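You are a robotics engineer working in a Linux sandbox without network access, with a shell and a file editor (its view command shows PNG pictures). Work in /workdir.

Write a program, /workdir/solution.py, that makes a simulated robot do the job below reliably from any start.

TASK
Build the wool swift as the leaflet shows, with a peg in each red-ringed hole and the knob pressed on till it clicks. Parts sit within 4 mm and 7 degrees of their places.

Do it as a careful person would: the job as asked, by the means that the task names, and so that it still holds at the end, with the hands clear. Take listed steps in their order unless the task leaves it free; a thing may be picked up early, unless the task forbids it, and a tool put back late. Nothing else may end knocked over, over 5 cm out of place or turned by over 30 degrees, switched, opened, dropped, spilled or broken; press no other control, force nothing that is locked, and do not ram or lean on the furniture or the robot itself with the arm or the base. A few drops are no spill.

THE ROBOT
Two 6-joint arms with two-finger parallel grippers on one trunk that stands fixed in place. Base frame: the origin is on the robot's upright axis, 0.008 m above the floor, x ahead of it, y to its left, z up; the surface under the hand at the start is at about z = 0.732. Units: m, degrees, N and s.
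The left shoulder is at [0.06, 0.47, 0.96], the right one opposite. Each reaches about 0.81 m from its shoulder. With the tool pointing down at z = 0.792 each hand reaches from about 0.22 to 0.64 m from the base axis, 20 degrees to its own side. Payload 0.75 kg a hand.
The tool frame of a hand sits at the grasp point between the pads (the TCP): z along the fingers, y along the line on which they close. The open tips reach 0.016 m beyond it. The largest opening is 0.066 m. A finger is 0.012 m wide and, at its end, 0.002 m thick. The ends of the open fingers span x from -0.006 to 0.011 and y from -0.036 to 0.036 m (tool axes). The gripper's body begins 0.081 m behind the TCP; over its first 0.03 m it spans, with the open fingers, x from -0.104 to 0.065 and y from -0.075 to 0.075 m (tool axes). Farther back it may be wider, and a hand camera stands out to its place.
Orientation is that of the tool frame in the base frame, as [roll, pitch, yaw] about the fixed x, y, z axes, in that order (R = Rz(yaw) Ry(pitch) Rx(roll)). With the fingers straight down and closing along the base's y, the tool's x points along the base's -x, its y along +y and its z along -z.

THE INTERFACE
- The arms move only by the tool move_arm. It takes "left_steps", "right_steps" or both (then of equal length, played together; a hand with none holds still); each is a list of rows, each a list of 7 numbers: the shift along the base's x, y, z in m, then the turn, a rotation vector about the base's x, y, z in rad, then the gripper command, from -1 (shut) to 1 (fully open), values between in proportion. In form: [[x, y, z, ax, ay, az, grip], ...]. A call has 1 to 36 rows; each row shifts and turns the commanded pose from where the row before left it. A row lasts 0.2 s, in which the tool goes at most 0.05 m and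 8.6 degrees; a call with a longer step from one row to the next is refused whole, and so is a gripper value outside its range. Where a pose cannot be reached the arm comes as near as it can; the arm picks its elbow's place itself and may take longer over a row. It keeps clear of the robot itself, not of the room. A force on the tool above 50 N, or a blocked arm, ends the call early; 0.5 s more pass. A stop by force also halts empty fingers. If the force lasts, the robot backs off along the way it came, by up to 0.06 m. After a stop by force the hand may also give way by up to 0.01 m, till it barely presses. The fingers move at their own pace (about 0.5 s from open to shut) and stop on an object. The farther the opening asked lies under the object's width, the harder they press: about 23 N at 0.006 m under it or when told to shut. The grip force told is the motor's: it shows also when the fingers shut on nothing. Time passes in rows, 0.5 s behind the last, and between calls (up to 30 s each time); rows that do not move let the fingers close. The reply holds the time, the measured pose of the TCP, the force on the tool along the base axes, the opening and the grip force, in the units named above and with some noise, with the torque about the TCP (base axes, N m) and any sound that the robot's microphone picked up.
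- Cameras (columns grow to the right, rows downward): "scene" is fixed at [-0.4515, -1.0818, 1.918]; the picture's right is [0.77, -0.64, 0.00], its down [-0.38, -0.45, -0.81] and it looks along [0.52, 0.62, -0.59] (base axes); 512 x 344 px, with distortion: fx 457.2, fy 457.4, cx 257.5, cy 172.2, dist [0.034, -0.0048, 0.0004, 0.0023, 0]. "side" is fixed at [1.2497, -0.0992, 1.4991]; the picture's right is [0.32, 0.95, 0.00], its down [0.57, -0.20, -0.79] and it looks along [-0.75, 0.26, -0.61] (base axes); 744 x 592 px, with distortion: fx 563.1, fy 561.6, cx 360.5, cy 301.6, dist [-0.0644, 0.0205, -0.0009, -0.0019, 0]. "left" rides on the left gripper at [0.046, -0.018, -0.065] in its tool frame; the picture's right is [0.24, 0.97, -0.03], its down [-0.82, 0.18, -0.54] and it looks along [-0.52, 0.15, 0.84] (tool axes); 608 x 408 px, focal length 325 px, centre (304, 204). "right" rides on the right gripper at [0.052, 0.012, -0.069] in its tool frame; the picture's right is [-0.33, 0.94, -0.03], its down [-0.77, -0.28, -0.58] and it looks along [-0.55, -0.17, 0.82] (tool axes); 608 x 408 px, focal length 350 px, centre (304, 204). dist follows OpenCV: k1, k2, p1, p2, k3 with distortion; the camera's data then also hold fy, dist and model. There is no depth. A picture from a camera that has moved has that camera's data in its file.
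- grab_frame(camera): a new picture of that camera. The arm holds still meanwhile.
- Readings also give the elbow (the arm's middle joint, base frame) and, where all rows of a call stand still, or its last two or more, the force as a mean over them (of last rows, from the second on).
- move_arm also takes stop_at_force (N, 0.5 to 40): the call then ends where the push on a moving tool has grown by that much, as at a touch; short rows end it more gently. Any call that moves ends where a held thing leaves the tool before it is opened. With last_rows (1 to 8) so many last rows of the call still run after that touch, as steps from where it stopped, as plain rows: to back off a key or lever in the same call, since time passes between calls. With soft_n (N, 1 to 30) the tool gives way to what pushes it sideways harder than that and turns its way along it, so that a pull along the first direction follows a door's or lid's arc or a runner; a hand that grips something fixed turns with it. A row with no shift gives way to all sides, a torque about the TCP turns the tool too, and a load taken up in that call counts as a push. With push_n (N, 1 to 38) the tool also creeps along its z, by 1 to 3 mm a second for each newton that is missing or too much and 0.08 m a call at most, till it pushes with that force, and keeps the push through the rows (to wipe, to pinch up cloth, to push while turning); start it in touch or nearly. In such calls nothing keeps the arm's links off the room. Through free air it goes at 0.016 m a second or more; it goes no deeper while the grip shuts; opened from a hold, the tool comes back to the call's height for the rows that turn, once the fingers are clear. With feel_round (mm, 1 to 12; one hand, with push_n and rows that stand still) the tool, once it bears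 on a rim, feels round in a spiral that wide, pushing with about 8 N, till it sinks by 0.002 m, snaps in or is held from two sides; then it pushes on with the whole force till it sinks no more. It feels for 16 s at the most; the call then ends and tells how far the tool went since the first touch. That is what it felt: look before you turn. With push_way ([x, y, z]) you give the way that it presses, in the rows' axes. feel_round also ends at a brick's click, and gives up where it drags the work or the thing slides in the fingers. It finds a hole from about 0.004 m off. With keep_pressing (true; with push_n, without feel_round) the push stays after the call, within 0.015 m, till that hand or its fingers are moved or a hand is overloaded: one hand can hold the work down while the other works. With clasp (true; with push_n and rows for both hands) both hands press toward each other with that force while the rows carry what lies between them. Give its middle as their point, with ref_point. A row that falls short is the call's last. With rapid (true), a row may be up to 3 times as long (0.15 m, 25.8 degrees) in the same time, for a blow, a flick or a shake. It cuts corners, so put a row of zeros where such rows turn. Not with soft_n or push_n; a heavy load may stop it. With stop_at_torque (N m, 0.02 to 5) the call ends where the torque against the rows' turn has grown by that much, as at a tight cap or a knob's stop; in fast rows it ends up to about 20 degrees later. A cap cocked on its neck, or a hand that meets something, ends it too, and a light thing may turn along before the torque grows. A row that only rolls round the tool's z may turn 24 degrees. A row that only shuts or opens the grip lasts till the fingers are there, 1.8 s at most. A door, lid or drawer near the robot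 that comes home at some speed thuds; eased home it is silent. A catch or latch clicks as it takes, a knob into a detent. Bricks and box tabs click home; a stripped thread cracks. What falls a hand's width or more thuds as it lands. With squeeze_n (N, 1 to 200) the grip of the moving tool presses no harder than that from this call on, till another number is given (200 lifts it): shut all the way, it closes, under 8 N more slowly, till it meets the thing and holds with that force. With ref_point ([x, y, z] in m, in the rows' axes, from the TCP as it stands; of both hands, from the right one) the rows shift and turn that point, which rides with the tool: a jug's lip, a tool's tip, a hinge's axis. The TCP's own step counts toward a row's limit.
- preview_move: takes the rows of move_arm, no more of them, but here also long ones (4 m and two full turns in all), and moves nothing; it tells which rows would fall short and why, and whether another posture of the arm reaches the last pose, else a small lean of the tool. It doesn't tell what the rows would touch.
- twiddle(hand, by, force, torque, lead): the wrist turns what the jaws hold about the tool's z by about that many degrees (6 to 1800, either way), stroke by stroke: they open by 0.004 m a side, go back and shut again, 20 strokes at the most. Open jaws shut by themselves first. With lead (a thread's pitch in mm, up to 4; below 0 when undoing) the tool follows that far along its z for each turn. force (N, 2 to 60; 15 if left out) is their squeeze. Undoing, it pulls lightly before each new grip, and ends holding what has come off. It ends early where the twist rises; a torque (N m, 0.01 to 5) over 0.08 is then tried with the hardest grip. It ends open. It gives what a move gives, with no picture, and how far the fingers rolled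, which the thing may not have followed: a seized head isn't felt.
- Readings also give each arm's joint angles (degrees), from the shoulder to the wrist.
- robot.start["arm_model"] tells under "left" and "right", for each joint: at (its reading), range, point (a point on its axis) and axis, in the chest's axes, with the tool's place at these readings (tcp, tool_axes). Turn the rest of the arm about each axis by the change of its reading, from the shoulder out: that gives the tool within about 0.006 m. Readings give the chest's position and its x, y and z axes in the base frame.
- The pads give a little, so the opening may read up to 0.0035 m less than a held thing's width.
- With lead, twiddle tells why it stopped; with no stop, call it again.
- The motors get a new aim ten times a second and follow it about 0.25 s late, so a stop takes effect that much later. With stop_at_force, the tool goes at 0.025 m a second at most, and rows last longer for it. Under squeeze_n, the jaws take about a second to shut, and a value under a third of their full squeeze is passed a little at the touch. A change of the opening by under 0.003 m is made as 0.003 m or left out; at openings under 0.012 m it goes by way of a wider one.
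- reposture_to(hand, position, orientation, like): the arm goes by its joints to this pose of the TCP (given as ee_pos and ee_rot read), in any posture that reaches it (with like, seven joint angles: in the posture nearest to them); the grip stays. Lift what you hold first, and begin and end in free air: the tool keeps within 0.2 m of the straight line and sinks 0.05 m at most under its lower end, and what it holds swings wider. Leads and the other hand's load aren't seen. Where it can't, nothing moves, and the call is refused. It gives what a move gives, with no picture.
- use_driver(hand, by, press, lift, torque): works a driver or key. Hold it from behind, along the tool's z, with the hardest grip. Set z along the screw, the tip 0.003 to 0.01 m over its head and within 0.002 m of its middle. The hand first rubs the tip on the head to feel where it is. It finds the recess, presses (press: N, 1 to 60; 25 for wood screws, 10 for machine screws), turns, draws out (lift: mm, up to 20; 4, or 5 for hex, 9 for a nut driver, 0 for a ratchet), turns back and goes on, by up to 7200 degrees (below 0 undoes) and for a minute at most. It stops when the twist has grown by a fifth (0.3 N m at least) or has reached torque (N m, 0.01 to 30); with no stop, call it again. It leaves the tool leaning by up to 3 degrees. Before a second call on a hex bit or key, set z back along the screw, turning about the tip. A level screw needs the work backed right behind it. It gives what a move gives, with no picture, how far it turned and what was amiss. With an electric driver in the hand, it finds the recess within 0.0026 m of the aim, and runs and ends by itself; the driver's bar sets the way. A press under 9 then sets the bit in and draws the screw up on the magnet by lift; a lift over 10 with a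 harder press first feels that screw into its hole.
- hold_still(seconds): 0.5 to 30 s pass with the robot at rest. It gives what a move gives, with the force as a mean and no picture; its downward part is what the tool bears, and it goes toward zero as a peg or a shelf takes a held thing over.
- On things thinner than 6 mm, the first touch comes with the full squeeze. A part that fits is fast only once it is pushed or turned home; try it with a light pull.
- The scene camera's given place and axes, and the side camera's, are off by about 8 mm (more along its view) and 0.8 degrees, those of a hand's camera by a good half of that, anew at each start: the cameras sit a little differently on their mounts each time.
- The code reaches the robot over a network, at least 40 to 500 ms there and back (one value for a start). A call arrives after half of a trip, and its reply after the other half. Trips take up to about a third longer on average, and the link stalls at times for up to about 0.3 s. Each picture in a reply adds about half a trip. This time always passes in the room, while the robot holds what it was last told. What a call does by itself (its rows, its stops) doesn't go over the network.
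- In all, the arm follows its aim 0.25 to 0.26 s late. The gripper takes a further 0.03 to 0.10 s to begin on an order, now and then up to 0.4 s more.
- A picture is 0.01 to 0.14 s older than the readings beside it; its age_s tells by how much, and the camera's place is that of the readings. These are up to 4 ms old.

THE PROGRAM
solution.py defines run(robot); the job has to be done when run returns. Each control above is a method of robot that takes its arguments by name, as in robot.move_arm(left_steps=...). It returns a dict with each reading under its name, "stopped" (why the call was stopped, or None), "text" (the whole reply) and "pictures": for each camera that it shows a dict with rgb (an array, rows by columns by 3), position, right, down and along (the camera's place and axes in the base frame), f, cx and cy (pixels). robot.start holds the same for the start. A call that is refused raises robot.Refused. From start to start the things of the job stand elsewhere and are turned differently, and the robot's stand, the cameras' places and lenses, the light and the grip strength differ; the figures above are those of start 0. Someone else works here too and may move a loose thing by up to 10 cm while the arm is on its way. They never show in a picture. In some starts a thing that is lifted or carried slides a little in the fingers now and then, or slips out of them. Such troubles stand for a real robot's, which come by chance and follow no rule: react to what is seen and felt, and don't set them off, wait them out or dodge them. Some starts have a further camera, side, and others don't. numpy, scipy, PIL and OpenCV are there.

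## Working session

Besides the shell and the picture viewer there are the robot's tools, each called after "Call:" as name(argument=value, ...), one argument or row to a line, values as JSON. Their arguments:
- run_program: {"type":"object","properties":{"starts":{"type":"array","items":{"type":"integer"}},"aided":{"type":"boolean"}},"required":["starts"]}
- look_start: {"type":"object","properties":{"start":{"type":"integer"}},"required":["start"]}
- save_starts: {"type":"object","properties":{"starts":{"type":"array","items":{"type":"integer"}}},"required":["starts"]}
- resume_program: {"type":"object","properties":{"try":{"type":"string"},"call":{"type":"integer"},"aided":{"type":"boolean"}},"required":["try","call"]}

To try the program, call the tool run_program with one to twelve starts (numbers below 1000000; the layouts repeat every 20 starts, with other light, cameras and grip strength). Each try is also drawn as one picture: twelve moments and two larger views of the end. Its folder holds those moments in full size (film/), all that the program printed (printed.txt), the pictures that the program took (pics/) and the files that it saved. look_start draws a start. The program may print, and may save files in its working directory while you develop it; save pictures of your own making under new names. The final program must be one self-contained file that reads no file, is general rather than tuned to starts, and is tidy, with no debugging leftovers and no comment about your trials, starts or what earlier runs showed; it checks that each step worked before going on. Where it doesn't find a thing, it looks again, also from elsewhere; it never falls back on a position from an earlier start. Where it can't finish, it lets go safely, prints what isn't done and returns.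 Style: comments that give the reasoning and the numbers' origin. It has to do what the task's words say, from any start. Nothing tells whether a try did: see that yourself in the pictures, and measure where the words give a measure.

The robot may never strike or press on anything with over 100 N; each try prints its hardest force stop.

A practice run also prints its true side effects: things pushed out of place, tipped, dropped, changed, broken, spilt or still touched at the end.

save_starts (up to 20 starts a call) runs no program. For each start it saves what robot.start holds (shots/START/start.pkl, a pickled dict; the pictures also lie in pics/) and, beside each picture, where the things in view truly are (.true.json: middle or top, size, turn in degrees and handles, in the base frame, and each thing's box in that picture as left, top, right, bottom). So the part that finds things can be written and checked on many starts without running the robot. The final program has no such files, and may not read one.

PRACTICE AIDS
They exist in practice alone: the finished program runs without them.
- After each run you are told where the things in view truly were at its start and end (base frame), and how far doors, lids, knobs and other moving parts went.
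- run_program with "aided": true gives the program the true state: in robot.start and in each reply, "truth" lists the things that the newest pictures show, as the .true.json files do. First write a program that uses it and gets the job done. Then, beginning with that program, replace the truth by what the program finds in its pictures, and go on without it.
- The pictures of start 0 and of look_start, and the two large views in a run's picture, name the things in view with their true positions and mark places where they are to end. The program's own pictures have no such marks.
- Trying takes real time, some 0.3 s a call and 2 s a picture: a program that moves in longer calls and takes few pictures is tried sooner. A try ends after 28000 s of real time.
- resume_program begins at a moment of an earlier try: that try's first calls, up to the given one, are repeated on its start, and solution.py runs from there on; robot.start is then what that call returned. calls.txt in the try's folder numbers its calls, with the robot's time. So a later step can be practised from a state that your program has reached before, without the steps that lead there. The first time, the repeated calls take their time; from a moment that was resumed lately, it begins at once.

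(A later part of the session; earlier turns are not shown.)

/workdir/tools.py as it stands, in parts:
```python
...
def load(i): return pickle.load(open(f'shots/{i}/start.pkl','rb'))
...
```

Call:
run_program(
  starts=[60,61,63,65,68,69,70,71,73,76,78,79],
  aided=true,
)

```text
start 60: the program ran to its end; ended at 6234 s after 1886 calls; force stops 0; side effects: none; picture: runs/016_start60/film.png
truly, at the start (base frame, m): swift foot middle [0.421, -0.043, 0.753], turned -8.0 degrees; cross foot middle [0.384, 0.237, 0.753], turned 170.0 degrees; steel spindle middle [0.339, -0.23, 0.774], turned 174.0 degrees; nylon bush middle [0.373, -0.31, 0.749], turned -36.0 degrees; swift arm middle [0.35, 0.335, 0.751], turned -161.0 degrees; swift arm middle [0.366, 0.427, 0.751], turned -162.0 degrees; skein peg middle [0.456, -0.244, 0.794], turned -178.0 degrees; skein peg middle [0.532, -0.237, 0.794], turned 43.0 degrees; skein peg middle [0.462, -0.31, 0.794], turned -59.0 degrees; skein peg middle [0.538, -0.304, 0.794], turned 146.0 degrees; red knob middle [0.577, -0.16, 0.753], turned 172.0 degrees; green work board middle [0.389, 0.02, 0.747], turned -85.0 degrees; folded blue top middle [0.753, -0.386, 0.769]; folded blue top middle [0.753, -0.395, 0.744]; yellow long-sleeved top middle [0.7, -0.129, 0.761], its own corners (two of the hem, then the upper outer ends) [[0.673, -0.212, 0.733], [0.618, -0.075, 0.735], [0.686, -0.034, 0.742], [0.72, -0.124, 0.735]], the middle of its top edge [0.737, -0.098, 0.756], 17% lying open
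truly, at the end (base frame, m): swift foot middle [0.393, -0.002, 0.753], turned 60.0 degrees; cross foot middle [0.394, -0.002, 0.753], turned 150.0 degrees; steel spindle middle [0.395, -0.003, 0.778], turned -91.0 degrees; nylon bush middle [0.395, -0.002, 0.772], turned 41.0 degrees; swift arm middle [0.396, -0.003, 0.789], turned 80.0 degrees; swift arm middle [0.396, -0.003, 0.789], turned -10.0 degrees; skein peg middle [0.107, -0.172, 0.054], turned 106.0 degrees; skein peg middle [0.29, 0.016, 0.839], turned 101.0 degrees; skein peg middle [0.717, 0.037, 0.74], turned 67.0 degrees; skein peg middle [0.502, -0.022, 0.838], turned -168.0 degrees; red knob middle [0.397, -0.004, 0.813], turned -61.0 degrees
Trying again: the bush has moved.
Trying again: the peg 1 is not seen in its seat.
Trying again: the peg 1 is nowhere to be seen.
Trying again: the peg 2 is not seen in its seat.
Trying again: the peg 2 is not seen in its seat.
Trying again: the peg 3 is not seen in its seat.
Trying again: the peg 3 is not seen in its seat.
Trying again: the peg 1 is nowhere to be seen.
Trying again: the peg 1 is nowhere to be seen.
Trying again: the peg 2 is nowhere to be seen.
Trying again: the peg 2 is nowhere to be seen.
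Trying again: the peg 3 is nowhere to be seen.
Trying again: the peg 3 is nowhere to be seen.
Trying again: the peg 1 is nowhere to be seen.
Trying again: the peg 1 has moved.
Trying again: the peg 2 is nowhere to be seen.
Trying again: the peg 2 is nowhere to be seen.
Trying again: the peg 3 is nowhere to be seen.
Trying again: the peg 3 is nowhere to be seen.
Trying again: the peg 1 is nowhere to be seen.
Trying again: the peg 1 is nowhere to be seen.
Trying again: the peg 2 is nowhere to be seen.
Trying again: the peg 2 is nowhere to be seen.
Trying again: the peg 3 is nowhere to be seen.
Trying again: the peg 3 is nowhere to be seen.
Trying again: the peg 2 is nowhere to be seen.
Trying again: the peg 2 is nowhere to be seen.
Trying again: the peg 3 is nowhere to be seen.
Trying again: the peg 3 is nowhere to be seen.
Not mounted: peg 2, peg 3.

start 61: the program ran to its end; ended at 372 s after 151 calls; force stops 0; side effects: none; picture: runs/016_start61/film.png
truly, at the start (base frame, m): swift foot middle [0.387, 0.004, 0.767], turned -119.0 degrees; cross foot middle [0.462, 0.272, 0.767], turned -166.0 degrees; steel spindle middle [0.407, -0.227, 0.789], turned 38.0 degrees; nylon bush middle [0.595, -0.186, 0.764], turned 86.0 degrees; swift arm middle [0.432, 0.322, 0.766], turned -167.0 degrees; swift arm middle [0.388, 0.442, 0.766], turned 173.0 degrees; skein peg middle [0.55, -0.226, 0.809], turned -83.0 degrees; skein peg middle [0.626, -0.217, 0.809], turned -19.0 degrees; skein peg middle [0.558, -0.293, 0.809], turned 66.0 degrees; skein peg middle [0.629, -0.313, 0.808], turned -146.0 degrees; red knob middle [0.436, -0.316, 0.768], turned 59.0 degrees; green work board middle [0.476, 0.036, 0.762], turned -83.0 degrees
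truly, at the end (base frame, m): swift foot middle [0.402, -0.001, 0.767], turned -120.0 degrees; cross foot middle [0.403, -0.001, 0.767], turned 150.0 degrees; steel spindle middle [0.407, -0.227, 0.789], turned 38.0 degrees; nylon bush middle [0.595, -0.186, 0.764], turned 86.0 degrees; swift arm middle [0.432, 0.322, 0.766], turned -167.0 degrees; swift arm middle [0.388, 0.442, 0.766], turned 173.0 degrees; skein peg middle [0.55, -0.226, 0.809], turned -83.0 degrees; skein peg middle [0.626, -0.217, 0.809], turned -19.0 degrees; skein peg middle [0.558, -0.293, 0.809], turned 66.0 degrees; skein peg middle [0.629, -0.313, 0.808], turned -146.0 degrees; red knob middle [0.436, -0.316, 0.768], turned 59.0 degrees
Trying again: the right arm did not get there: out of reach.
Trying again: the right arm did not get there: out of reach.
Trying again: the right arm did not get there: out of reach.
Trying again: the right arm did not get there: out of reach.
Trying again: the right arm did not get there: out of reach.
Trying again: the right arm did not get there: out of reach.
Trying again: the right arm did not get there: out of reach.
Trying again: the right arm did not get there: out of reach.
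Trying again: the right arm did not get there: out of reach.
Trying again: the right arm did not get there: out of reach.
Not mounted: spindle, bush, light arm, dark arm, knob, peg 1, peg 2, peg 3, peg 4.

start 63: the program ran to its end; ended at 4805 s after 1521 calls; force stops 0; side effects: swift peg3 was dropped, not set down; picture: runs/016_start63/film.png
truly, at the start (base frame, m): swift foot middle [0.563, 0.009, 0.755], turned 145.0 degrees; cross foot middle [0.498, 0.273, 0.755], turned -175.0 degrees; steel spindle middle [0.379, -0.213, 0.777], turned 147.0 degrees; nylon bush middle [0.495, -0.376, 0.751], turned 51.0 degrees; swift arm middle [0.487, 0.32, 0.753], turned -174.0 degrees; swift arm middle [0.508, 0.47, 0.751], turned 172.0 degrees; skein peg middle [0.519, -0.24, 0.797], turned 158.0 degrees; skein peg middle [0.596, -0.242, 0.797], turned 77.0 degrees; skein peg middle [0.517, -0.308, 0.797], turned 49.0 degrees; skein peg middle [0.594, -0.31, 0.797], turned 68.0 degrees; red knob middle [0.424, -0.122, 0.756], turned 52.0 degrees; green work board middle [0.483, 0.032, 0.749], turned -92.0 degrees
truly, at the end (base frame, m): swift foot middle [0.417, 0.063, 0.755], turned 70.0 degrees; cross foot middle [0.417, 0.063, 0.755], turned 160.0 degrees; steel spindle middle [0.417, 0.062, 0.781], turned 103.0 degrees; nylon bush middle [0.417, 0.062, 0.775], turned 45.0 degrees; swift arm middle [0.417, 0.062, 0.792], turned 105.0 degrees; swift arm middle [0.417, 0.061, 0.792], turned 15.0 degrees; skein peg middle [0.415, 0.202, 0.752], turned 162.0 degrees; skein peg middle [0.311, 0.033, 0.842], turned 93.0 degrees; skein peg middle [0.44, -0.003, 0.765], turned 112.0 degrees; skein peg middle [0.447, -0.044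, 0.842], turned 104.0 degrees; red knob middle [0.417, 0.061, 0.816], turned 97.0 degrees
Trying again: the peg 1 is not seen in its seat.
Trying again: the peg 1 is nowhere to be seen.
Trying again: the peg 2 is not seen in its seat.
Trying again: the peg 2 is nowhere to be seen.
Trying again: the peg 3 is not seen in its seat.
Trying again: the peg 1 is nowhere to be seen.
Trying again: the peg 1 is nowhere to be seen.
Trying again: the peg 2 is nowhere to be seen.
Trying again: the peg 2 is nowhere to be seen.
Trying again: the peg 1 is nowhere to be seen.
Trying again: the peg 1 is nowhere to be seen.
Trying again: the peg 2 is nowhere to be seen.
Trying again: the peg 2 is nowhere to be seen.
Trying again: the peg 1 is nowhere to be seen.
Trying again: the peg 1 is nowhere to be seen.
Trying again: the peg 2 is nowhere to be seen.
Trying again: the peg 2 is nowhere to be seen.
Trying again: the peg 1 is nowhere to be seen.
Trying again: the peg 1 is nowhere to be seen.
Trying again: the peg 2 is nowhere to be seen.
Trying again: the peg 2 is nowhere to be seen.
Not mounted: peg 1, peg 2.

start 65: the program ran to its end; ended at 2808 s after 1191 calls; force stops 1, the hardest at 50 N; side effects: swift peg1 on the floor; swift peg4 on the floor; swift peg2 was dropped, not set down; picture: runs/016_start65/film.png
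truly, at the start (base frame, m): swift foot middle [0.526, 0.096, 0.765], turned -13.0 degrees; cross foot middle [0.482, 0.346, 0.765], turned 11.0 degrees; steel spindle middle [0.395, -0.188, 0.786], turned -29.0 degrees; nylon bush middle [0.452, -0.14, 0.761], turned -161.0 degrees; swift arm middle [0.483, 0.499, 0.753], turned -179.0 degrees; swift arm middle [0.506, 0.41, 0.763], turned -169.0 degrees; skein peg middle [0.508, -0.214, 0.806], turned 41.0 degrees; skein peg middle [0.584, -0.216, 0.806], turned -99.0 degrees; skein peg middle [0.507, -0.281, 0.806], turned 174.0 degrees; skein peg middle [0.582, -0.283, 0.806], turned -140.0 degrees; red knob middle [0.38, -0.103, 0.765], turned -138.0 degrees; green work board middle [0.472, 0.052, 0.759], turned -91.0 degrees
truly, at the end (base frame, m): swift foot middle [0.474, 0.023, 0.765], turned -130.0 degrees; cross foot middle [0.474, 0.023, 0.765], turned -40.0 degrees; steel spindle middle [0.475, 0.022, 0.79], turned -3.0 degrees; nylon bush middle [0.475, 0.022, 0.784], turned -123.0 degrees; swift arm middle [0.475, 0.021, 0.801], turned -149.0 degrees; swift arm middle [0.475, 0.021, 0.801], turned 122.0 degrees; skein peg middle [-0.136, -0.476, 0.012], turned 76.0 degrees; skein peg middle [0.488, -0.117, 0.762], turned -4.0 degrees; skein peg middle [0.672, 0.165, 0.788], turned -39.0 degrees; skein peg middle [0.151, 0.276, 0.012], turned -113.0 degrees; red knob middle [0.476, 0.02, 0.824], turned -121.0 degrees; green work board middle [0.472, 0.052, 0.759], turned -91.0 degrees; brown pizza box lid flap middle [0.34, -0.158, 0.67], turned to -0.0 degrees (shut 90.0, open 0.0); yellow long-sleeved top middle [0.771, -0.126, 0.773], its own corners (two of the hem, then the upper outer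 ends) [[0.735, -0.206, 0.746], [0.695, -0.064, 0.748], [0.766, -0.03, 0.754], [0.791, -0.123, 0.748]], the middle of its top edge [0.811, -0.099, 0.768], 17% lying open; folded blue top middle [0.754, -0.391, 0.781]; folded blue top middle [0.759, -0.398, 0.756]
truly, parts that move: brown pizza box lid flap turns from 90 (shut) to 0 (open) degrees: -0 at the start, -0 to -0 on the way, -0 at the end
Trying again: the left arm did not get there: stopped in row 29 (left hand): the force on the tool passed its limit at 50 N (the readings are from after the stop) (hand on the other arm); the commanded pose is now the measured one.
Trying again: the fingers do not get round the foot.
Trying again: the peg 1 is not seen in its seat.
Trying again: the peg 1 is not seen in its seat.
Trying again: the peg 2 is nowhere to be seen.
Trying again: the peg 2 is nowhere to be seen.
Trying again: the peg 3 is not seen in its seat.
Trying again: the peg 3 is nowhere to be seen.
Trying again: the peg 4 is not seen in its seat.
Trying again: the peg 4 is not seen in its seat.
Trying again: the peg 1 is not seen in its seat.
Trying again: the peg 1 is not seen in its seat.
Trying again: the right arm did not get there: stopped in row 9 (right hand): the held thing left the tool; the commanded pose is now the measured one.
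The peg 2 slipped out of the fingers.
                             ~~~~^^^^^^
IndexError: index 1 is out of bounds for axis 1 with size 1

start 68: the program ran to its end; ended at 8688 s after 2211 calls; force stops 0; side effects: swift peg3 on the floor; swift peg4 on the floor; swift peg3 was dropped, not set down; picture: runs/016_start68/film.png
truly, at the start (base frame, m): swift foot middle [0.478, -0.116, 0.766], turned -142.0 degrees; cross foot middle [0.521, 0.15, 0.766], turned -172.0 degrees; steel spindle middle [0.434, -0.296, 0.789], turned 9.0 degrees; nylon bush middle [0.517, -0.262, 0.762], turned 125.0 degrees; swift arm middle [0.537, 0.334, 0.764], turned -4.0 degrees; swift arm middle [0.536, 0.219, 0.764], turned -178.0 degrees; skein peg middle [0.552, -0.354, 0.81], turned 116.0 degrees; skein peg middle [0.632, -0.358, 0.81], turned -31.0 degrees; skein peg middle [0.549, -0.423, 0.81], turned -108.0 degrees; skein peg middle [0.628, -0.428, 0.81], turned -153.0 degrees; red knob middle [0.494, -0.483, 0.767], turned -65.0 degrees; green work board middle [0.522, -0.072, 0.76], turned -93.0 degrees
truly, at the end (base frame, m): swift foot middle [0.44, -0.022, 0.766], turned -140.0 degrees; cross foot middle [0.44, -0.022, 0.766], turned 130.0 degrees; steel spindle middle [0.44, -0.023, 0.793], turned 97.0 degrees; nylon bush middle [0.439, -0.023, 0.786], turned -173.0 degrees; swift arm middle [0.439, -0.024, 0.804], turned -114.0 degrees; swift arm middle [0.44, -0.024, 0.804], turned -25.0 degrees; skein peg middle [0.594, 0.077, 0.763], turned -85.0 degrees; skein peg middle [0.792, 0.645, 0.753], turned -6.0 degrees; skein peg middle [0.329, 0.039, 0.013], turned 93.0 degrees; skein peg middle [0.488, 0.302, 0.013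], turned 16.0 degrees; red knob middle [0.439, -0.025, 0.829], turned -18.0 degrees; green work board middle [0.523, -0.072, 0.76], turned -93.0 degrees
truly, parts that move: brown pizza box lid flap turns from 90 (shut) to 0 (open) degrees: -0 at the start, -0 to -0 on the way, -0 at the end
Trying again: the light arm has moved.
Trying again: the left arm did not get there: stopped in row 11 (left hand): the held thing left the tool; the commanded pose is now the measured one.
The dark arm slipped out of the fingers.
Trying again: the dark arm is nowhere to be seen.
Trying again: the dark arm or its seat cannot be made out.
Trying again: the right arm did not get there: stopped in row 8 (right hand): the held thing left the tool; the commanded pose is now the measured one.
The light arm slipped out of the fingers.
Trying again: the peg 1 is not seen in its seat.
Trying again: the peg 1 is not seen in its seat.
Trying again: the peg 2 is not seen in its seat.
Trying again: the left arm has no free way.
Trying again: the peg 3 is not seen in its seat.
Trying again: the peg 4 is not seen in its seat.
Trying again: the peg 4 is not seen in its seat.
Trying again: the peg 1 is not seen in its seat.
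Trying again: the peg 1 is nowhere to be seen.
Trying again: no grip takes the peg 2 to its seat.
Trying again: no grip takes the peg 2 to its seat.
Trying again: the peg 3 is nowhere to be seen.
Trying again: the peg 3 is nowhere to be seen.
Trying again: the peg 4 is nowhere to be seen.
Trying again: the peg 4 is nowhere to be seen.
Trying again: the peg 1 is nowhere to be seen.
Trying again: the peg 1 is nowhere to be seen.
Trying again: no grip takes the peg 2 to its seat.
Trying again: no grip takes the peg 2 to its seat.
Trying again: the peg 3 is nowhere to be seen.
Trying again: the peg 3 is nowhere to be seen.
Trying again: the peg 4 is nowhere to be seen.
Trying again: the peg 4 is nowhere to be seen.
Trying again: the peg 1 is nowhere to be seen.
Trying again: the peg 1 is nowhere to be seen.
Trying again: no grip takes the peg 2 to its seat.
Trying again: no grip takes the peg 2 to its seat.
Trying again: the peg 3 is nowhere to be seen.
Trying again: the peg 3 is nowhere to be seen.
Trying again: the peg 4 is nowhere to be seen.
Trying again: the peg 4 is nowhere to be seen.
Trying again: the peg 1 is nowhere to be seen.
Trying again: the peg 1 is nowhere to be seen.
Trying again: no grip takes the peg 2 to its seat.
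Trying again: no grip takes the peg 2 to its seat.
Trying again: the peg 3 is nowhere to be seen.
Trying again: the peg 3 is nowhere to be seen.
Trying again: the peg 4 is nowhere to be seen.
Trying again: the peg 4 is nowhere to be seen.
Not mounted: peg 1, peg 2, peg 3, peg 4.

start 69: the program ran to its end; ended at 9163 s after 2432 calls; force stops 0; side effects: swift peg1 on the floor; swift peg3 on the floor; swift peg4 on the floor; swift peg2 was dropped, not set down; picture: runs/016_start69/film.png
truly, at the start (base frame, m): swift foot middle [0.595, 0.136, 0.759], turned 32.0 degrees; cross foot middle [0.544, 0.267, 0.759], turned -5.0 degrees; steel spindle middle [0.457, -0.237, 0.781], turned -116.0 degrees; nylon bush middle [0.676, -0.125, 0.756], turned 159.0 degrees; swift arm middle [0.539, 0.401, 0.758], turned -1.0 degrees; swift arm middle [0.564, 0.341, 0.758], turned 176.0 degrees; skein peg middle [0.554, -0.242, 0.8], turned -101.0 degrees; skein peg middle [0.657, -0.239, 0.801], turned 132.0 degrees; skein peg middle [0.58, -0.303, 0.801], turned -91.0 degrees; skein peg middle [0.655, -0.305, 0.801], turned -91.0 degrees; red knob middle [0.527, -0.33, 0.76], turned -18.0 degrees; green work board middle [0.545, 0.03, 0.754], turned -91.0 degrees
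truly, at the end (base frame, m): swift foot middle [0.477, -0.001, 0.759], turned -130.0 degrees; cross foot middle [0.477, -0.001, 0.759], turned -40.0 degrees; steel spindle middle [0.477, -0.002, 0.785], turned -16.0 degrees; nylon bush middle [0.477, -0.002, 0.778], turned 154.0 degrees; swift arm middle [0.477, -0.003, 0.796], turned -74.0 degrees; swift arm middle [0.477, -0.003, 0.796], turned -165.0 degrees; skein peg middle [0.304, 0.094, 0.007], turned -120.0 degrees; skein peg middle [0.401, -0.097, 0.77], turned -91.0 degrees; skein peg middle [-0.076, 1.018, 0.007], turned -156.0 degrees; skein peg middle [-0.456, -0.729, 0.007], turned 130.0 degrees; red knob middle [0.476, -0.003, 0.819], turned 18.0 degrees
Trying again: the right arm has no free way.
Trying again: the peg 1 is not seen in its seat.
Trying again: the peg 1 is not seen in its seat.
Trying again: the peg 2 is nowhere to be seen.
Trying again: the peg 2 is nowhere to be seen.
Trying again: the peg 3 is not seen in its seat.
Trying again: the peg 3 is not seen in its seat.
Trying again: the peg 4 is nowhere to be seen.
Trying again: the peg 4 is nowhere to be seen.
Trying again: the peg 1 is nowhere to be seen.
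Trying again: the peg 1 is nowhere to be seen.
Trying again: the peg 2 is nowhere to be seen.
Trying again: the peg 2 is nowhere to be seen.
Trying again: the peg 3 is nowhere to be seen.
Trying again: the peg 3 is nowhere to be seen.
Trying again: the peg 4 is nowhere to be seen.
Trying again: the peg 4 is nowhere to be seen.
Trying again: the peg 1 is nowhere to be seen.
Trying again: the peg 1 is nowhere to be seen.
Trying again: the peg 2 is nowhere to be seen.
Trying again: the peg 2 is nowhere to be seen.
Trying again: the peg 3 is nowhere to be seen.
Trying again: the peg 3 is nowhere to be seen.
Trying again: the peg 4 is nowhere to be seen.
Trying again: the peg 4 is nowhere to be seen.
Trying again: the peg 1 is nowhere to be seen.
Trying again: the peg 1 is nowhere to be seen.
Trying again: the peg 2 is nowhere to be seen.
Trying again: the peg 2 is nowhere to be seen.
Trying again: the peg 3 is nowhere to be seen.
Trying again: the peg 3 is nowhere to be seen.
Trying again: the peg 4 is nowhere to be seen.
Trying again: the peg 4 is nowhere to be seen.
Trying again: the peg 1 is nowhere to be seen.
Trying again: the peg 1 is nowhere to be seen.
Trying again: the peg 2 is nowhere to be seen.
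Trying again: the peg 2 is nowhere to be seen.
Trying again: the peg 3 is nowhere to be seen.
Trying again: the peg 3 is nowhere to be seen.
Trying again: the peg 4 is nowhere to be seen.
Trying again: the peg 4 is nowhere to be seen.
Not mounted: peg 1, peg 2, peg 3, peg 4.

start 70: the program ran to its end; ended at 547 s after 378 calls; force stops 0; side effects: none; picture: runs/016_start70/film.png
truly, at the start (base frame, m): swift foot middle [0.501, 0.102, 0.759], turned -136.0 degrees; cross foot middle [0.414, 0.36, 0.759], turned -13.0 degrees; steel spindle middle [0.39, -0.109, 0.78], turned 86.0 degrees; nylon bush middle [0.529, -0.063, 0.755], turned -177.0 degrees; swift arm middle [0.412, 0.428, 0.757], turned 175.0 degrees; swift arm middle [0.391, 0.515, 0.757], turned -175.0 degrees; skein peg middle [0.504, -0.121, 0.799], turned -60.0 degrees; skein peg middle [0.577, -0.114, 0.799], turned 106.0 degrees; skein peg middle [0.51, -0.186, 0.799], turned -134.0 degrees; skein peg middle [0.573, -0.206, 0.798], turned 35.0 degrees; red knob middle [0.578, -0.311, 0.75], turned 177.0 degrees; green work board middle [0.436, 0.133, 0.753], turned -84.0 degrees
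truly, at the end (base frame, m): swift foot middle [0.399, 0.062, 0.759], turned 71.0 degrees; cross foot middle [0.4, 0.064, 0.764], turned -19.0 degrees; steel spindle middle [0.39, -0.109, 0.78], turned 86.0 degrees; nylon bush middle [0.529, -0.063, 0.755], turned -177.0 degrees; swift arm middle [0.412, 0.428, 0.757], turned 175.0 degrees; swift arm middle [0.391, 0.515, 0.757], turned -175.0 degrees; skein peg middle [0.504, -0.121, 0.799], turned -60.0 degrees; skein peg middle [0.577, -0.114, 0.799], turned 106.0 degrees; skein peg middle [0.51, -0.186, 0.799], turned -134.0 degrees; skein peg middle [0.573, -0.206, 0.798], turned 35.0 degrees; red knob middle [0.578, -0.311, 0.75], turned 177.0 degrees; green work board middle [0.436, 0.133, 0.753], turned -84.0 degrees; yellow long-sleeved top middle [0.755, -0.029, 0.767], its own corners (two of the hem, then the upper outer ends) [[0.729, -0.113, 0.74], [0.672, 0.023, 0.742], [0.739, 0.065, 0.749], [0.775, -0.024, 0.742]], the middle of its top edge [0.791, 0.002, 0.762], 17% lying open
ach.
Trying again: the left arm did not get there: out of reach.
Trying again: the left arm did not get there: out of reach.
Trying again: the left arm did not get there: out of reach.
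Trying again: the left arm did not get there: out of reach.
Trying again: the left arm did not get there: out of reach.
Trying again: the left arm did not get there: out of reach.
Trying again: the left arm did not get there: out of reach.
Trying again: the left arm did not get there: out of reach.
Trying again: the left arm did not get there: out of reach.
Trying again: the left arm did not get there: out of reach.
Trying again: the left arm did not get there: out of reach.
Trying again: the left arm did not get there: out of reach.
Trying again: the left arm did not get there: out of reach.
Trying again: the left arm did not get there: out of reach.
Trying again: the left arm did not get there: out of reach.
Trying again: the left arm did not get there: out of reach.
Trying again: the left arm did not get there: out of reach.
Trying again: the left arm did not get there: out of reach.
Trying again: the left arm did not get there: out of reach.
Trying again: the left arm did not get there: out of reach.
Trying again: the left arm did not get there: out of reach.
Trying again: the left arm did not get there: out of reach.
Trying again: the left arm did not get there: out of reach.
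Trying again: the left arm did not get there: out of reach.
Trying again: the left arm did not get there: out of reach.
Trying again: the left arm did not get there: out of reach.
Trying again: the left arm did not get there: out of reach.
Trying again: the left arm did not get there: out of reach.
Trying again: the left arm did not get there: out of reach.
Trying again: the left arm did not get there: out of reach.
Trying again: the left arm did not get there: out of reach.
Trying again: the left arm did not get there: out of reach.
Trying again: the left arm did not get there: out of reach.
Trying again: the left arm did not get there: out of reach.
Trying again: the left arm did not get there: out of reach.
Trying again: the left arm did not get there: out of reach.
Trying again: the left arm did not get there: out of reach.
Trying again: the left arm did not get there: out of reach.
Trying again: the left arm did not get there: out of reach.
Trying again: the left arm did not get there: out of reach.
Not mounted: cross foot, spindle, bush, light arm, dark arm, knob, peg 1, peg 2, peg 3, peg 4.

start 71: the program ran to its end; ended at 3839 s after 1399 calls; force stops 0; side effects: none; picture: runs/016_start71/film.png
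truly, at the start (base frame, m): swift foot middle [0.484, 0.023, 0.763], turned -112.0 degrees; cross foot middle [0.378, 0.357, 0.763], turned -177.0 degrees; steel spindle middle [0.325, -0.114, 0.783], turned 49.0 degrees; nylon bush middle [0.543, -0.06, 0.759], turned -49.0 degrees; swift arm middle [0.378, 0.412, 0.761], turned 179.0 degrees; swift arm middle [0.346, 0.579, 0.758], turned 50.0 degrees; skein peg middle [0.437, -0.13, 0.803], turned -86.0 degrees; skein peg middle [0.511, -0.125, 0.803], turned 23.0 degrees; skein peg middle [0.441, -0.195, 0.803], turned -71.0 degrees; skein peg middle [0.515, -0.19, 0.803], turned 155.0 degrees; red knob middle [0.29, -0.039, 0.763], turned 24.0 degrees; green work board middle [0.379, 0.126, 0.757], turned -86.0 degrees; yellow long-sleeved top middle [0.686, -0.031, 0.771], its own corners (two of the hem, then the upper outer ends) [[0.657, -0.114, 0.744], [0.606, 0.025, 0.746], [0.675, 0.064, 0.753], [0.706, -0.027, 0.746]], the middle of its top edge [0.724, -0.001, 0.766], 17% lying open; folded blue top middle [0.719, -0.315, 0.78]; folded blue top middle [0.725, -0.321, 0.755]
truly, at the end (base frame, m): swift foot middle [0.362, 0.012, 0.763], turned -139.0 degrees; cross foot middle [0.362, 0.012, 0.763], turned 131.0 degrees; steel spindle middle [0.361, 0.011, 0.787], turned 31.0 degrees; nylon bush middle [0.361, 0.011, 0.781], turned 30.0 degrees; swift arm middle [0.36, 0.011, 0.798], turned 26.0 degrees; swift arm middle [0.36, 0.011, 0.798], turned -66.0 degrees; skein peg middle [0.197, 0.054, 0.054], turned -142.0 degrees; skein peg middle [0.579, 0.01, 0.755], turned -61.0 degrees; skein peg middle [0.399, 0.306, 0.76], turned 0.0 degrees; skein peg middle [0.236, -0.073, 0.758], turned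 88.0 degrees; red knob middle [0.36, 0.01, 0.821], turned -11.0 degrees; green work board middle [0.379, 0.126, 0.757], turned -86.0 degrees; green shorts middle [0.673, 0.265, 0.774], its own corners (two of the hem, then the upper outer ends) [[0.724, 0.229, 0.743], [0.697, 0.337, 0.744], [0.719, 0.355, 0.768], [0.767, 0.229, 0.747]], the middle of its top edge [0.676, 0.351, 0.788], 20% lying open
Trying again: the peg 2 is not seen in its seat.
Trying again: the peg 2 is not seen in its seat.
Trying again: the peg 4 is not seen in its seat.
Trying again: no grip takes the peg 3 to its seat.
Trying again: the left arm has no free way.
Trying again: the left arm has no free way.
Trying again: the left arm has no free way.
Trying again: the left arm has no free way.
Trying again: the left arm has no free way.
Trying again: the left arm has no free way.
Trying again: the left arm has no free way.
Trying again: the left arm has no free way.
Trying again: the peg 4 or its seat cannot be made out.
Trying again: the left arm has no free way.
Trying again: the left arm has no free way.
Trying again: the left arm has no free way.
Trying again: the left arm has no free way.
Trying again: the left arm has no free way.
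Trying again: the left arm has no free way.
Trying again: the left arm has no free way.
Trying again: the peg 4 or its seat cannot be made out.
Trying again: the peg 1 is nowhere to be seen.
Trying again: the peg 1 is nowhere to be seen.
Trying again: the peg 2 is nowhere to be seen.
Trying again: the peg 2 is nowhere to be seen.
Trying again: no grip takes the peg 3 to its seat.
Trying again: no grip takes the peg 3 to its seat.
Trying again: the peg 4 or its seat cannot be made out.
Trying again: the peg 4 or its seat cannot be made out.
Trying again: the peg 1 is nowhere to be seen.
Trying again: the peg 1 is nowhere to be seen.
Trying again: the peg 2 is nowhere to be seen.
Trying again: the peg 2 is nowhere to be seen.
Trying again: no grip takes the peg 3 to its seat.
Trying again: no grip takes the peg 3 to its seat.
Trying again: the peg 4 or its seat cannot be made out.
Trying again: the peg 4 or its seat cannot be made out.
Not mounted: peg 1, peg 2, peg 3, peg 4.

start 73: the program ran to its end; ended at 8569 s after 2383 calls; force stops 0; side effects: swift peg1 on the floor; swift peg4 was dropped, not set down; picture: runs/016_start73/film.png
truly, at the start (base frame, m): swift foot middle [0.424, 0.102, 0.757], turned -1.0 degrees; cross foot middle [0.466, 0.363, 0.757], turned -10.0 degrees; steel spindle middle [0.421, -0.128, 0.78], turned 35.0 degrees; nylon bush middle [0.613, -0.003, 0.753], turned -148.0 degrees; swift arm middle [0.505, 0.429, 0.755], turned -1.0 degrees; swift arm middle [0.516, 0.565, 0.755], turned 162.0 degrees; skein peg middle [0.515, -0.162, 0.8], turned -122.0 degrees; skein peg middle [0.621, -0.153, 0.801], turned -71.0 degrees; skein peg middle [0.541, -0.223, 0.801], turned -20.0 degrees; skein peg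 middle [0.621, -0.223, 0.801], turned 52.0 degrees; red knob middle [0.533, -0.096, 0.758], turned -80.0 degrees; green work board middle [0.497, 0.126, 0.751], turned -90.0 degrees
truly, at the end (base frame, m): swift foot middle [0.424, 0.047, 0.757], turned -109.0 degrees; cross foot middle [0.424, 0.047, 0.757], turned 162.0 degrees; steel spindle middle [0.425, 0.047, 0.784], turned 112.0 degrees; nylon bush middle [0.425, 0.047, 0.777], turned -126.0 degrees; swift arm middle [0.426, 0.048, 0.795], turned -57.0 degrees; swift arm middle [0.426, 0.048, 0.795], turned -147.0 degrees; skein peg middle [0.301, 0.093, 0.004], turned -81.0 degrees; skein peg middle [0.196, -0.021, 0.054], turned 31.0 degrees; skein peg middle [0.57, 0.056, 0.754], turned 105.0 degrees; skein peg middle [0.504, 0.008, 0.775], turned -4.0 degrees; red knob middle [0.426, 0.049, 0.82], turned 6.0 degrees; green work board middle [0.497, 0.126, 0.751], turned -90.0 degrees
Trying again: the foot has moved.
Trying again: the left arm did not get there: stopped in row 7 (left hand): the held thing left the tool; the commanded pose is now the measured one.
The dark arm slipped out of the fingers.
Trying again: the peg 1 is not seen in its seat.
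Trying again: the peg 1 is nowhere to be seen.
Trying again: the peg 2 is not seen in its seat.
Trying again: the peg 2 is not seen in its seat.
Trying again: the peg 3 is not seen in its seat.
Trying again: the peg 3 is nowhere to be seen.
Trying again: the peg 4 is not seen in its seat.
Trying again: the peg 4 is not seen in its seat.
Trying again: the peg 1 is nowhere to be seen.
Trying again: the peg 1 is nowhere to be seen.
Trying again: the peg 2 is nowhere to be seen.
Trying again: the peg 2 is nowhere to be seen.
Trying again: the peg 3 is not seen in its seat.
Trying again: the peg 3 is nowhere to be seen.
Trying again: the peg 4 is nowhere to be seen.
Trying again: the peg 4 is nowhere to be seen.
Trying again: the peg 1 is nowhere to be seen.
Trying again: the peg 1 is nowhere to be seen.
Trying again: the peg 2 is nowhere to be seen.
Trying again: the peg 2 is nowhere to be seen.
Trying again: the peg 3 is nowhere to be seen.
Trying again: the peg 3 is nowhere to be seen.
Trying again: the peg 4 is nowhere to be seen.
Trying again: the peg 4 is nowhere to be seen.
Trying again: the peg 1 is nowhere to be seen.
Trying again: the peg 1 is nowhere to be seen.
Trying again: the peg 2 is nowhere to be seen.
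Trying again: the peg 2 is nowhere to be seen.
Trying again: the peg 3 is nowhere to be seen.
Trying again: the peg 3 is nowhere to be seen.
Trying again: the peg 4 is nowhere to be seen.
Trying again: the peg 4 is nowhere to be seen.
Trying again: the peg 1 is nowhere to be seen.
Trying again: the peg 1 is nowhere to be seen.
Trying again: the peg 2 is nowhere to be seen.
Trying again: the peg 2 is nowhere to be seen.
Trying again: the peg 3 is nowhere to be seen.
Trying again: the peg 3 is nowhere to be seen.
Trying again: the peg 4 is nowhere to be seen.
Trying again: the peg 4 is nowhere to be seen.
Not mounted: peg 1, peg 2, peg 3, peg 4.

start 76: the program ran to its end; ended at 7391 s after 2117 calls; force stops 0; side effects: swift peg3 on the floor; picture: runs/016_start76/film.png
truly, at the start (base frame, m): swift foot middle [0.462, -0.069, 0.764], turned 73.0 degrees; cross foot middle [0.493, 0.144, 0.764], turned -16.0 degrees; steel spindle middle [0.385, -0.334, 0.785], turned 82.0 degrees; nylon bush middle [0.32, -0.388, 0.76], turned -118.0 degrees; swift arm middle [0.5, 0.216, 0.762], turned -8.0 degrees; swift arm middle [0.607, 0.322, 0.758], turned -9.0 degrees; skein peg middle [0.497, -0.37, 0.805], turned -137.0 degrees; skein peg middle [0.572, -0.378, 0.805], turned 23.0 degrees; skein peg middle [0.489, -0.436, 0.805], turned 29.0 degrees; skein peg middle [0.565, -0.444, 0.805], turned 27.0 degrees; red knob middle [0.492, -0.54, 0.755], turned -165.0 degrees; green work board middle [0.483, -0.1, 0.758], turned -96.0 degrees
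truly, at the end (base frame, m): swift foot middle [0.408, -0.015, 0.764], turned 40.0 degrees; cross foot middle [0.409, -0.015, 0.764], turned -50.0 degrees; steel spindle middle [0.41, -0.015, 0.789], turned -173.0 degrees; nylon bush middle [0.41, -0.015, 0.783], turned -162.0 degrees; swift arm middle [0.411, -0.016, 0.8], turned -97.0 degrees; swift arm middle [0.411, -0.016, 0.8], turned -7.0 degrees; skein peg middle [0.399, -0.092, 0.769], turned -5.0 degrees; skein peg middle [0.694, 0.076, 0.751], turned 166.0 degrees; skein peg middle [0.244, 0.21, 0.011], turned -75.0 degrees; skein peg middle [0.074, -0.222, 0.052], turned -24.0 degrees; red knob middle [0.413, -0.016, 0.824], turned -169.0 degrees; green work board middle [0.483, -0.1, 0.758], turned -96.0 degrees
Trying again: the peg 1 is not seen in its seat.
Trying again: the peg 2 is not seen in its seat.
Trying again: the peg 2 is nowhere to be seen.
Trying again: the peg 3 is not seen in its seat.
Trying again: the peg 3 is nowhere to be seen.
Trying again: the peg 4 is not seen in its seat.
Trying again: the peg 4 is nowhere to be seen.
Trying again: the peg 1 is not seen in its seat.
Trying again: the peg 1 is nowhere to be seen.
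Trying again: no grip takes the peg 2 to its seat.
Trying again: the peg 2 is not seen in its seat.
Trying again: the peg 3 is nowhere to be seen.
Trying again: the peg 3 is nowhere to be seen.
Trying again: the peg 4 is nowhere to be seen.
Trying again: the peg 4 is nowhere to be seen.
Trying again: no grip takes the peg 1 to its seat.
Trying again: no grip takes the peg 1 to its seat.
Trying again: the peg 2 is nowhere to be seen.
Trying again: the peg 2 is nowhere to be seen.
Trying again: the peg 3 is nowhere to be seen.
Trying again: the peg 3 is nowhere to be seen.
Trying again: the peg 4 is nowhere to be seen.
Trying again: the peg 4 is nowhere to be seen.
Trying again: no grip takes the peg 1 to its seat.
Trying again: no grip takes the peg 1 to its seat.
Trying again: the peg 2 is nowhere to be seen.
Trying again: the peg 2 is nowhere to be seen.
Trying again: the peg 3 is nowhere to be seen.
Trying again: the peg 3 is nowhere to be seen.
Trying again: the peg 4 is nowhere to be seen.
Trying again: the peg 4 is nowhere to be seen.
Trying again: no grip takes the peg 1 to its seat.
Trying again: no grip takes the peg 1 to its seat.
Trying again: the peg 2 is nowhere to be seen.
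Trying again: the peg 2 is nowhere to be seen.
Trying again: the peg 3 is nowhere to be seen.
Trying again: the peg 3 is nowhere to be seen.
Trying again: the peg 4 is nowhere to be seen.
Trying again: the peg 4 is nowhere to be seen.
Not mounted: peg 1, peg 2, peg 3, peg 4.

start 78: the simulator could not run this start; take another

start 79: the program ran to its end; ended at 107 s after 58 calls; force stops 0; side effects: none; picture: runs/016_start79/film.png
truly, at the start (base frame, m): swift foot middle [0.457, 0.122, 0.762], turned -99.0 degrees; cross foot middle [0.328, 0.325, 0.762], turned -179.0 degrees; steel spindle middle [0.3, -0.164, 0.783], turned -123.0 degrees; nylon bush middle [0.344, -0.119, 0.758], turned -168.0 degrees; swift arm middle [0.347, 0.405, 0.76], turned 167.0 degrees; swift arm middle [0.369, 0.539, 0.757], turned -155.0 degrees; skein peg middle [0.415, -0.18, 0.803], turned -121.0 degrees; skein peg middle [0.491, -0.174, 0.803], turned -86.0 degrees; skein peg middle [0.42, -0.246, 0.803], turned 74.0 degrees; skein peg middle [0.496, -0.24, 0.803], turned 16.0 degrees; red knob middle [0.324, -0.355, 0.753], turned -78.0 degrees; green work board middle [0.353, 0.082, 0.756], turned -86.0 degrees; yellow long-sleeved top middle [0.672, -0.073, 0.77], its own corners (two of the hem, then the upper outer ends) [[0.644, -0.156, 0.743], [0.59, -0.019, 0.745], [0.659, 0.022, 0.751], [0.692, -0.068, 0.745]], the middle of its top edge [0.709, -0.043, 0.765], 17% lying open; folded blue top middle [0.696, -0.32, 0.779]; folded blue top middle [0.701, -0.328, 0.754]
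truly, at the end (base frame, m): swift foot middle [0.457, 0.122, 0.762], turned -99.0 degrees; cross foot middle [0.328, 0.325, 0.762], turned -179.0 degrees; steel spindle middle [0.3, -0.164, 0.783], turned -123.0 degrees; nylon bush middle [0.344, -0.119, 0.758], turned -168.0 degrees; swift arm middle [0.347, 0.405, 0.76], turned 167.0 degrees; swift arm middle [0.369, 0.539, 0.757], turned -155.0 degrees; skein peg middle [0.415, -0.18, 0.803], turned -121.0 degrees; skein peg middle [0.491, -0.174, 0.803], turned -86.0 degrees; skein peg middle [0.42, -0.246, 0.803], turned 74.0 degrees; skein peg middle [0.496, -0.24, 0.803], turned 16.0 degrees; red knob middle [0.324, -0.355, 0.753], turned -78.0 degrees; green work board middle [0.353, 0.082, 0.756], turned -86.0 degrees; green shorts middle [0.654, 0.223, 0.773], its own corners (two of the hem, then the upper outer ends) [[0.705, 0.187, 0.742], [0.677, 0.295, 0.742], [0.698, 0.314, 0.767], [0.748, 0.188, 0.746]], the middle of its top edge [0.655, 0.309, 0.787], 20% lying open; folded blue top middle [0.696, -0.32, 0.779]; folded blue top middle [0.701, -0.328, 0.754]
Cannot go on: the board is not to be seen.
Not mounted: all parts.
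```

```bash
cd /workdir
for s in 60 63 69 71; do echo == $s; grep -e "peg offset" -e "heard" -e "seated? peg" -e "SETBACK" -e "grip peg" runs/016_start$s/trace.txt | sed -n '/grip peg/,$p' | cut -c1-90 | head -14; done
```

```text
== 60
[405] grip peg 1 right at [ 0.  0. 50.] lean 30.0 play 26.0 take [ 10.4  25.1 116.   51.8 
[424] peg offset [-1.   0.2  5.1] tilt 0.941
[432] peg offset [0.398 0.249 0.789] tilt 0.389
[433] REPLY move_arm None ['heard: thud']
[436] SETBACK the peg 1 is not seen in its seat
[500] SETBACK the peg 1 is nowhere to be seen
[506] seated? peg 2 [  81.2 -348.4  -46.2] tilt 0.104 turn 0.116
[506] grip peg 2 right at [ 0.  0. 50.] lean 30.0 play 26.0 take [ 19.9  27.1 112.1  50.2 
[524] peg offset [-0.7 -0.4  5.8] tilt 2.387
[535] peg offset [ 0.2  0.8 -1.3] tilt 1.667
[539] SETBACK the peg 2 is not seen in its seat
[570] seated? peg 2 [2.2 1.6 6.3] tilt 15.215 turn 0.066
[570] grip peg 2 left at [ 0.  0. 50.] lean 15.0 play 26.0 take [ 50.3  34.   80.8   0.9  
[587] peg offset [ 0.2 -1.1  6.5] tilt 0.515
== 63
[377] grip peg 1 right at [ 0.  0. 74.] lean 50.0 play 26.0 take [   1.    37.2   96.8   5
[394] peg offset [-0.8  0.5  4.3] tilt 0.956
[403] peg offset [ 0.638 -0.283 -0.087] tilt 0.928
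[404] REPLY move_arm None ['heard: thud']
[407] SETBACK the peg 1 is not seen in its seat
[463] SETBACK the peg 1 is nowhere to be seen
[471] seated? peg 2 [ 140.6 -403.4  -45.2] tilt 0.175 turn 0.949
[471] grip peg 2 right at [ 0.  0. 50.] lean 40.0 play 26.0 take [ 40.8  37.1  96.7 -57.4 
[488] peg offset [ 0.7 -0.1  6.5] tilt 1.802
[492] peg offset [-0.9 -0.3  1.2] tilt 2.085
[497] peg offset [-0.163 -0.637  0.535] tilt 2.704
[500] peg offset [ 0.299 -0.367 -0.239] tilt 2.694
[509] peg offset [-0.3  0.5  4.5] tilt 1.826
[519] peg offset [ 0.47  -0.475  0.856] tilt 2.017
== 69
[445] grip peg 1 right at [ 0.  0. 50.] lean 40.0 play 26.0 take [ 31.9  36.2  97.8 -62.4 
[463] peg offset [ 0.5 -0.2  5.8] tilt 0.65
[467] peg offset [0.4 0.2 1.7] tilt 0.31
[471] SETBACK the peg 1 is not seen in its seat
[503] seated? peg 1 [ 107.5 -405.7  -43.7] tilt 0.104 turn 0.66
[503] grip peg 1 right at [ 0.  0. 50.] lean 45.0 play 26.0 take [ 32.   47.6  77.1 -52.8 
[530] peg offset [11.4  2.4  6.9] tilt 1.65
[535] peg offset [10.9  4.5  0.1] tilt 1.786
[543] peg offset [12.4  5.5 -0.4] tilt 3.065
[548] peg offset [ 9.2  5.5 -0.5] tilt 3.319
[554] REPLY move_arm None ['heard: thud']
[557] peg offset [ 0.3 -0.6  4.6] tilt 5.896
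[571] peg offset [-0.8 -0.6 -1.3] tilt 5.167
[577] peg offset [-0.027 -0.086 -0.87 ] tilt 4.808
== 71
[369] grip peg 1 right at [ 0.  0. 50.] lean 40.0 play 26.0 take [  20.9   30.7  107.7   6
[390] peg offset [-0.9  0.4  3.2] tilt 1.139
[404] peg offset [ 0.378 -0.098  0.291] tilt 0.91
[408] seated? peg 1 [ 0.1  1.2 -0.6] tilt 0.715 turn 0.066
[413] seated? peg 2 [ -67.1 -208.5  -41.9] tilt 0.209 turn 4.504
[413] grip peg 2 right at [ 0.  0. 62.] lean 40.0 play 26.0 take [ 32.5  28.4 108.9  69.1 
[434] peg offset [-0.8 -0.5  4.5] tilt 1.175
[442] peg offset [ 0.5  0.3 -2. ] tilt 0.943
[446] SETBACK the peg 2 is not seen in its seat
[473] seated? peg 1 [-77.   -7.5 -35.8] tilt 89.304 turn 42.974
[473] grip peg 1 left at [ 5.5  0.  80.5] lean -40.0 play 7.0 take [  16.6   39.8  106.3  
[493] peg offset [0.3 0.8 4.2] tilt 0.629
[504] peg offset [ 0.344 -0.151 -0.485] tilt 0.482
[508] seated? peg 1 [0.035 0.201 0.021] tilt 0.268 turn 0.003
```

```bash
cd /workdir && export OMP_NUM_THREADS=1; ls -la runs/016_start60/ runs/016_start68 | head -30; cat > slim.py <<'E'
# writes slim.pkl (log without pictures) for runs
import pickle,sys,os
for d in sys.argv[1:]:
    if os.path.exists(d+'/log.pkl'):
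        st,log=pickle.load(open(d+'/log.pkl','rb'))
        pickle.dump([(n,k,{a:b for a,b in r.items() if a!='pictures'}) for n,k,r in log],open(d+'/slim.pkl','wb')); del log
    else: print('no log',d)
E
python slim.py runs/016*; cat v/s1.txt v/s2.txt | cut -c1-250 | grep -v "{} \[\]"
```

```text
runs/016_start60/:
total 287248
drwxr-xr-x  4 agent agent      4096 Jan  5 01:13 .
drwxr-xr-x 51 agent agent      4096 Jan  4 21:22 ..
-rw-r--r--  1 agent agent     43185 Jan  1  1970 calls.txt
drwxr-xr-x  2 agent agent      4096 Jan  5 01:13 film
-rw-r--r--  1 agent agent   1630694 Jan  1  1970 film.png
-rw-r--r--  1 agent agent 291440325 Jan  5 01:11 log.pkl
drwxr-xr-x  2 agent agent     61440 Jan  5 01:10 pics
-rw-r--r--  1 agent agent      1375 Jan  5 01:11 printed.txt
-rw-r--r--  1 agent agent    702319 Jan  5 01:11 show.pkl
-rw-r--r--  1 agent agent    107237 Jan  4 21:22 solution.py
-rw-r--r--  1 agent agent    113102 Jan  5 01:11 trace.txt

runs/016_start68:
total 389432
drwxr-xr-x  4 agent agent      4096 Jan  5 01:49 .
drwxr-xr-x 51 agent agent      4096 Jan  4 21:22 ..
-rw-r--r--  1 agent agent     51064 Jan  1  1970 calls.txt
drwxr-xr-x  2 agent agent      4096 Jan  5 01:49 film
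-rw-r--r--  1 agent agent   1670735 Jan  1  1970 film.png
-rw-r--r--  1 agent agent 395946926 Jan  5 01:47 log.pkl
drwxr-xr-x  2 agent agent     69632 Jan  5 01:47 pics
-rw-r--r--  1 agent agent      2451 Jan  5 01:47 printed.txt
-rw-r--r--  1 agent agent    726680 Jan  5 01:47 show.pkl
-rw-r--r--  1 agent agent    107237 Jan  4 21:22 solution.py
-rw-r--r--  1 agent agent    167302 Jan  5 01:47 trace.txt
no log runs/016_start78
4:2 [ 0.42 -0.02] 1.5l 0.5r 1.0l 0.4r 1.5r 0.7l 1.2l 0.7r 0.6r 0.3r 1.1r 0.2r 271 1972 116 t22 {'the right arm has no free way': 1} []
0:1 [0.38 0.  ] 0.5r 1.1l 0.3r 1.7r 2.2l 1.4l 13.r 2.5r 0.7r 4.3r 0.2r 0.2r 272 2158 116 t30 {'the left arm has no free way': 1} []
6:1 [ 0.39 -0.02] 0.9r 1.0l 4.7r 1.3r 0.6l 1.2l 0.9r 0.5r 0.3r 0.2r 280 2309 118 t532 {'the right arm has no free way': 1, 'no grip takes the peg 4 to its seat': 10} ['peg 4']
7:1 [0.42 0.02] 0.7l 2.5l 5.2r 3.9r 1.4r 0.6l 1.1l 0.8r 1.0r 7.1r 0.2r 0.2r 272 2110 116 t49 {'the right arm has no free way': 1} []
9:1 [0.48 0.  ] 2.2l 0.7r 1.2l 0.5r 129 1336 53 t109 {'no grip takes the bush to its seat': 10} ['bush', 'light arm', 'dark arm', 'knob', 'peg 1', 'peg 2', 'peg 3', 'peg 4']
13:1 [0.45 0.04] 0.8l 1.1l 0.5r 102 1169 47 t109 {'no grip takes the bush to its seat': 10} ['bush', 'light arm', 'dark arm', 'knob', 'peg 1', 'peg 2', 'peg 3', 'peg 4']
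14:1 [0.44 0.  ] 0.8l 1.2l 0.4r 7.3r 0.6l 2.6l 191 1607 71 t127 {'no grip takes the knob to its seat': 10} ['knob', 'peg 1', 'peg 2', 'peg 3', 'peg 4']
15:1 [ 0.47 -0.02] 0.5r 1.0l 0.5r 3.3r 4.2l 1.3l 1.1r 6.4r 0.5r 0.2r 278 2196 118 t108 {'no grip takes the peg 4 to its seat': 10} ['peg 4']
```

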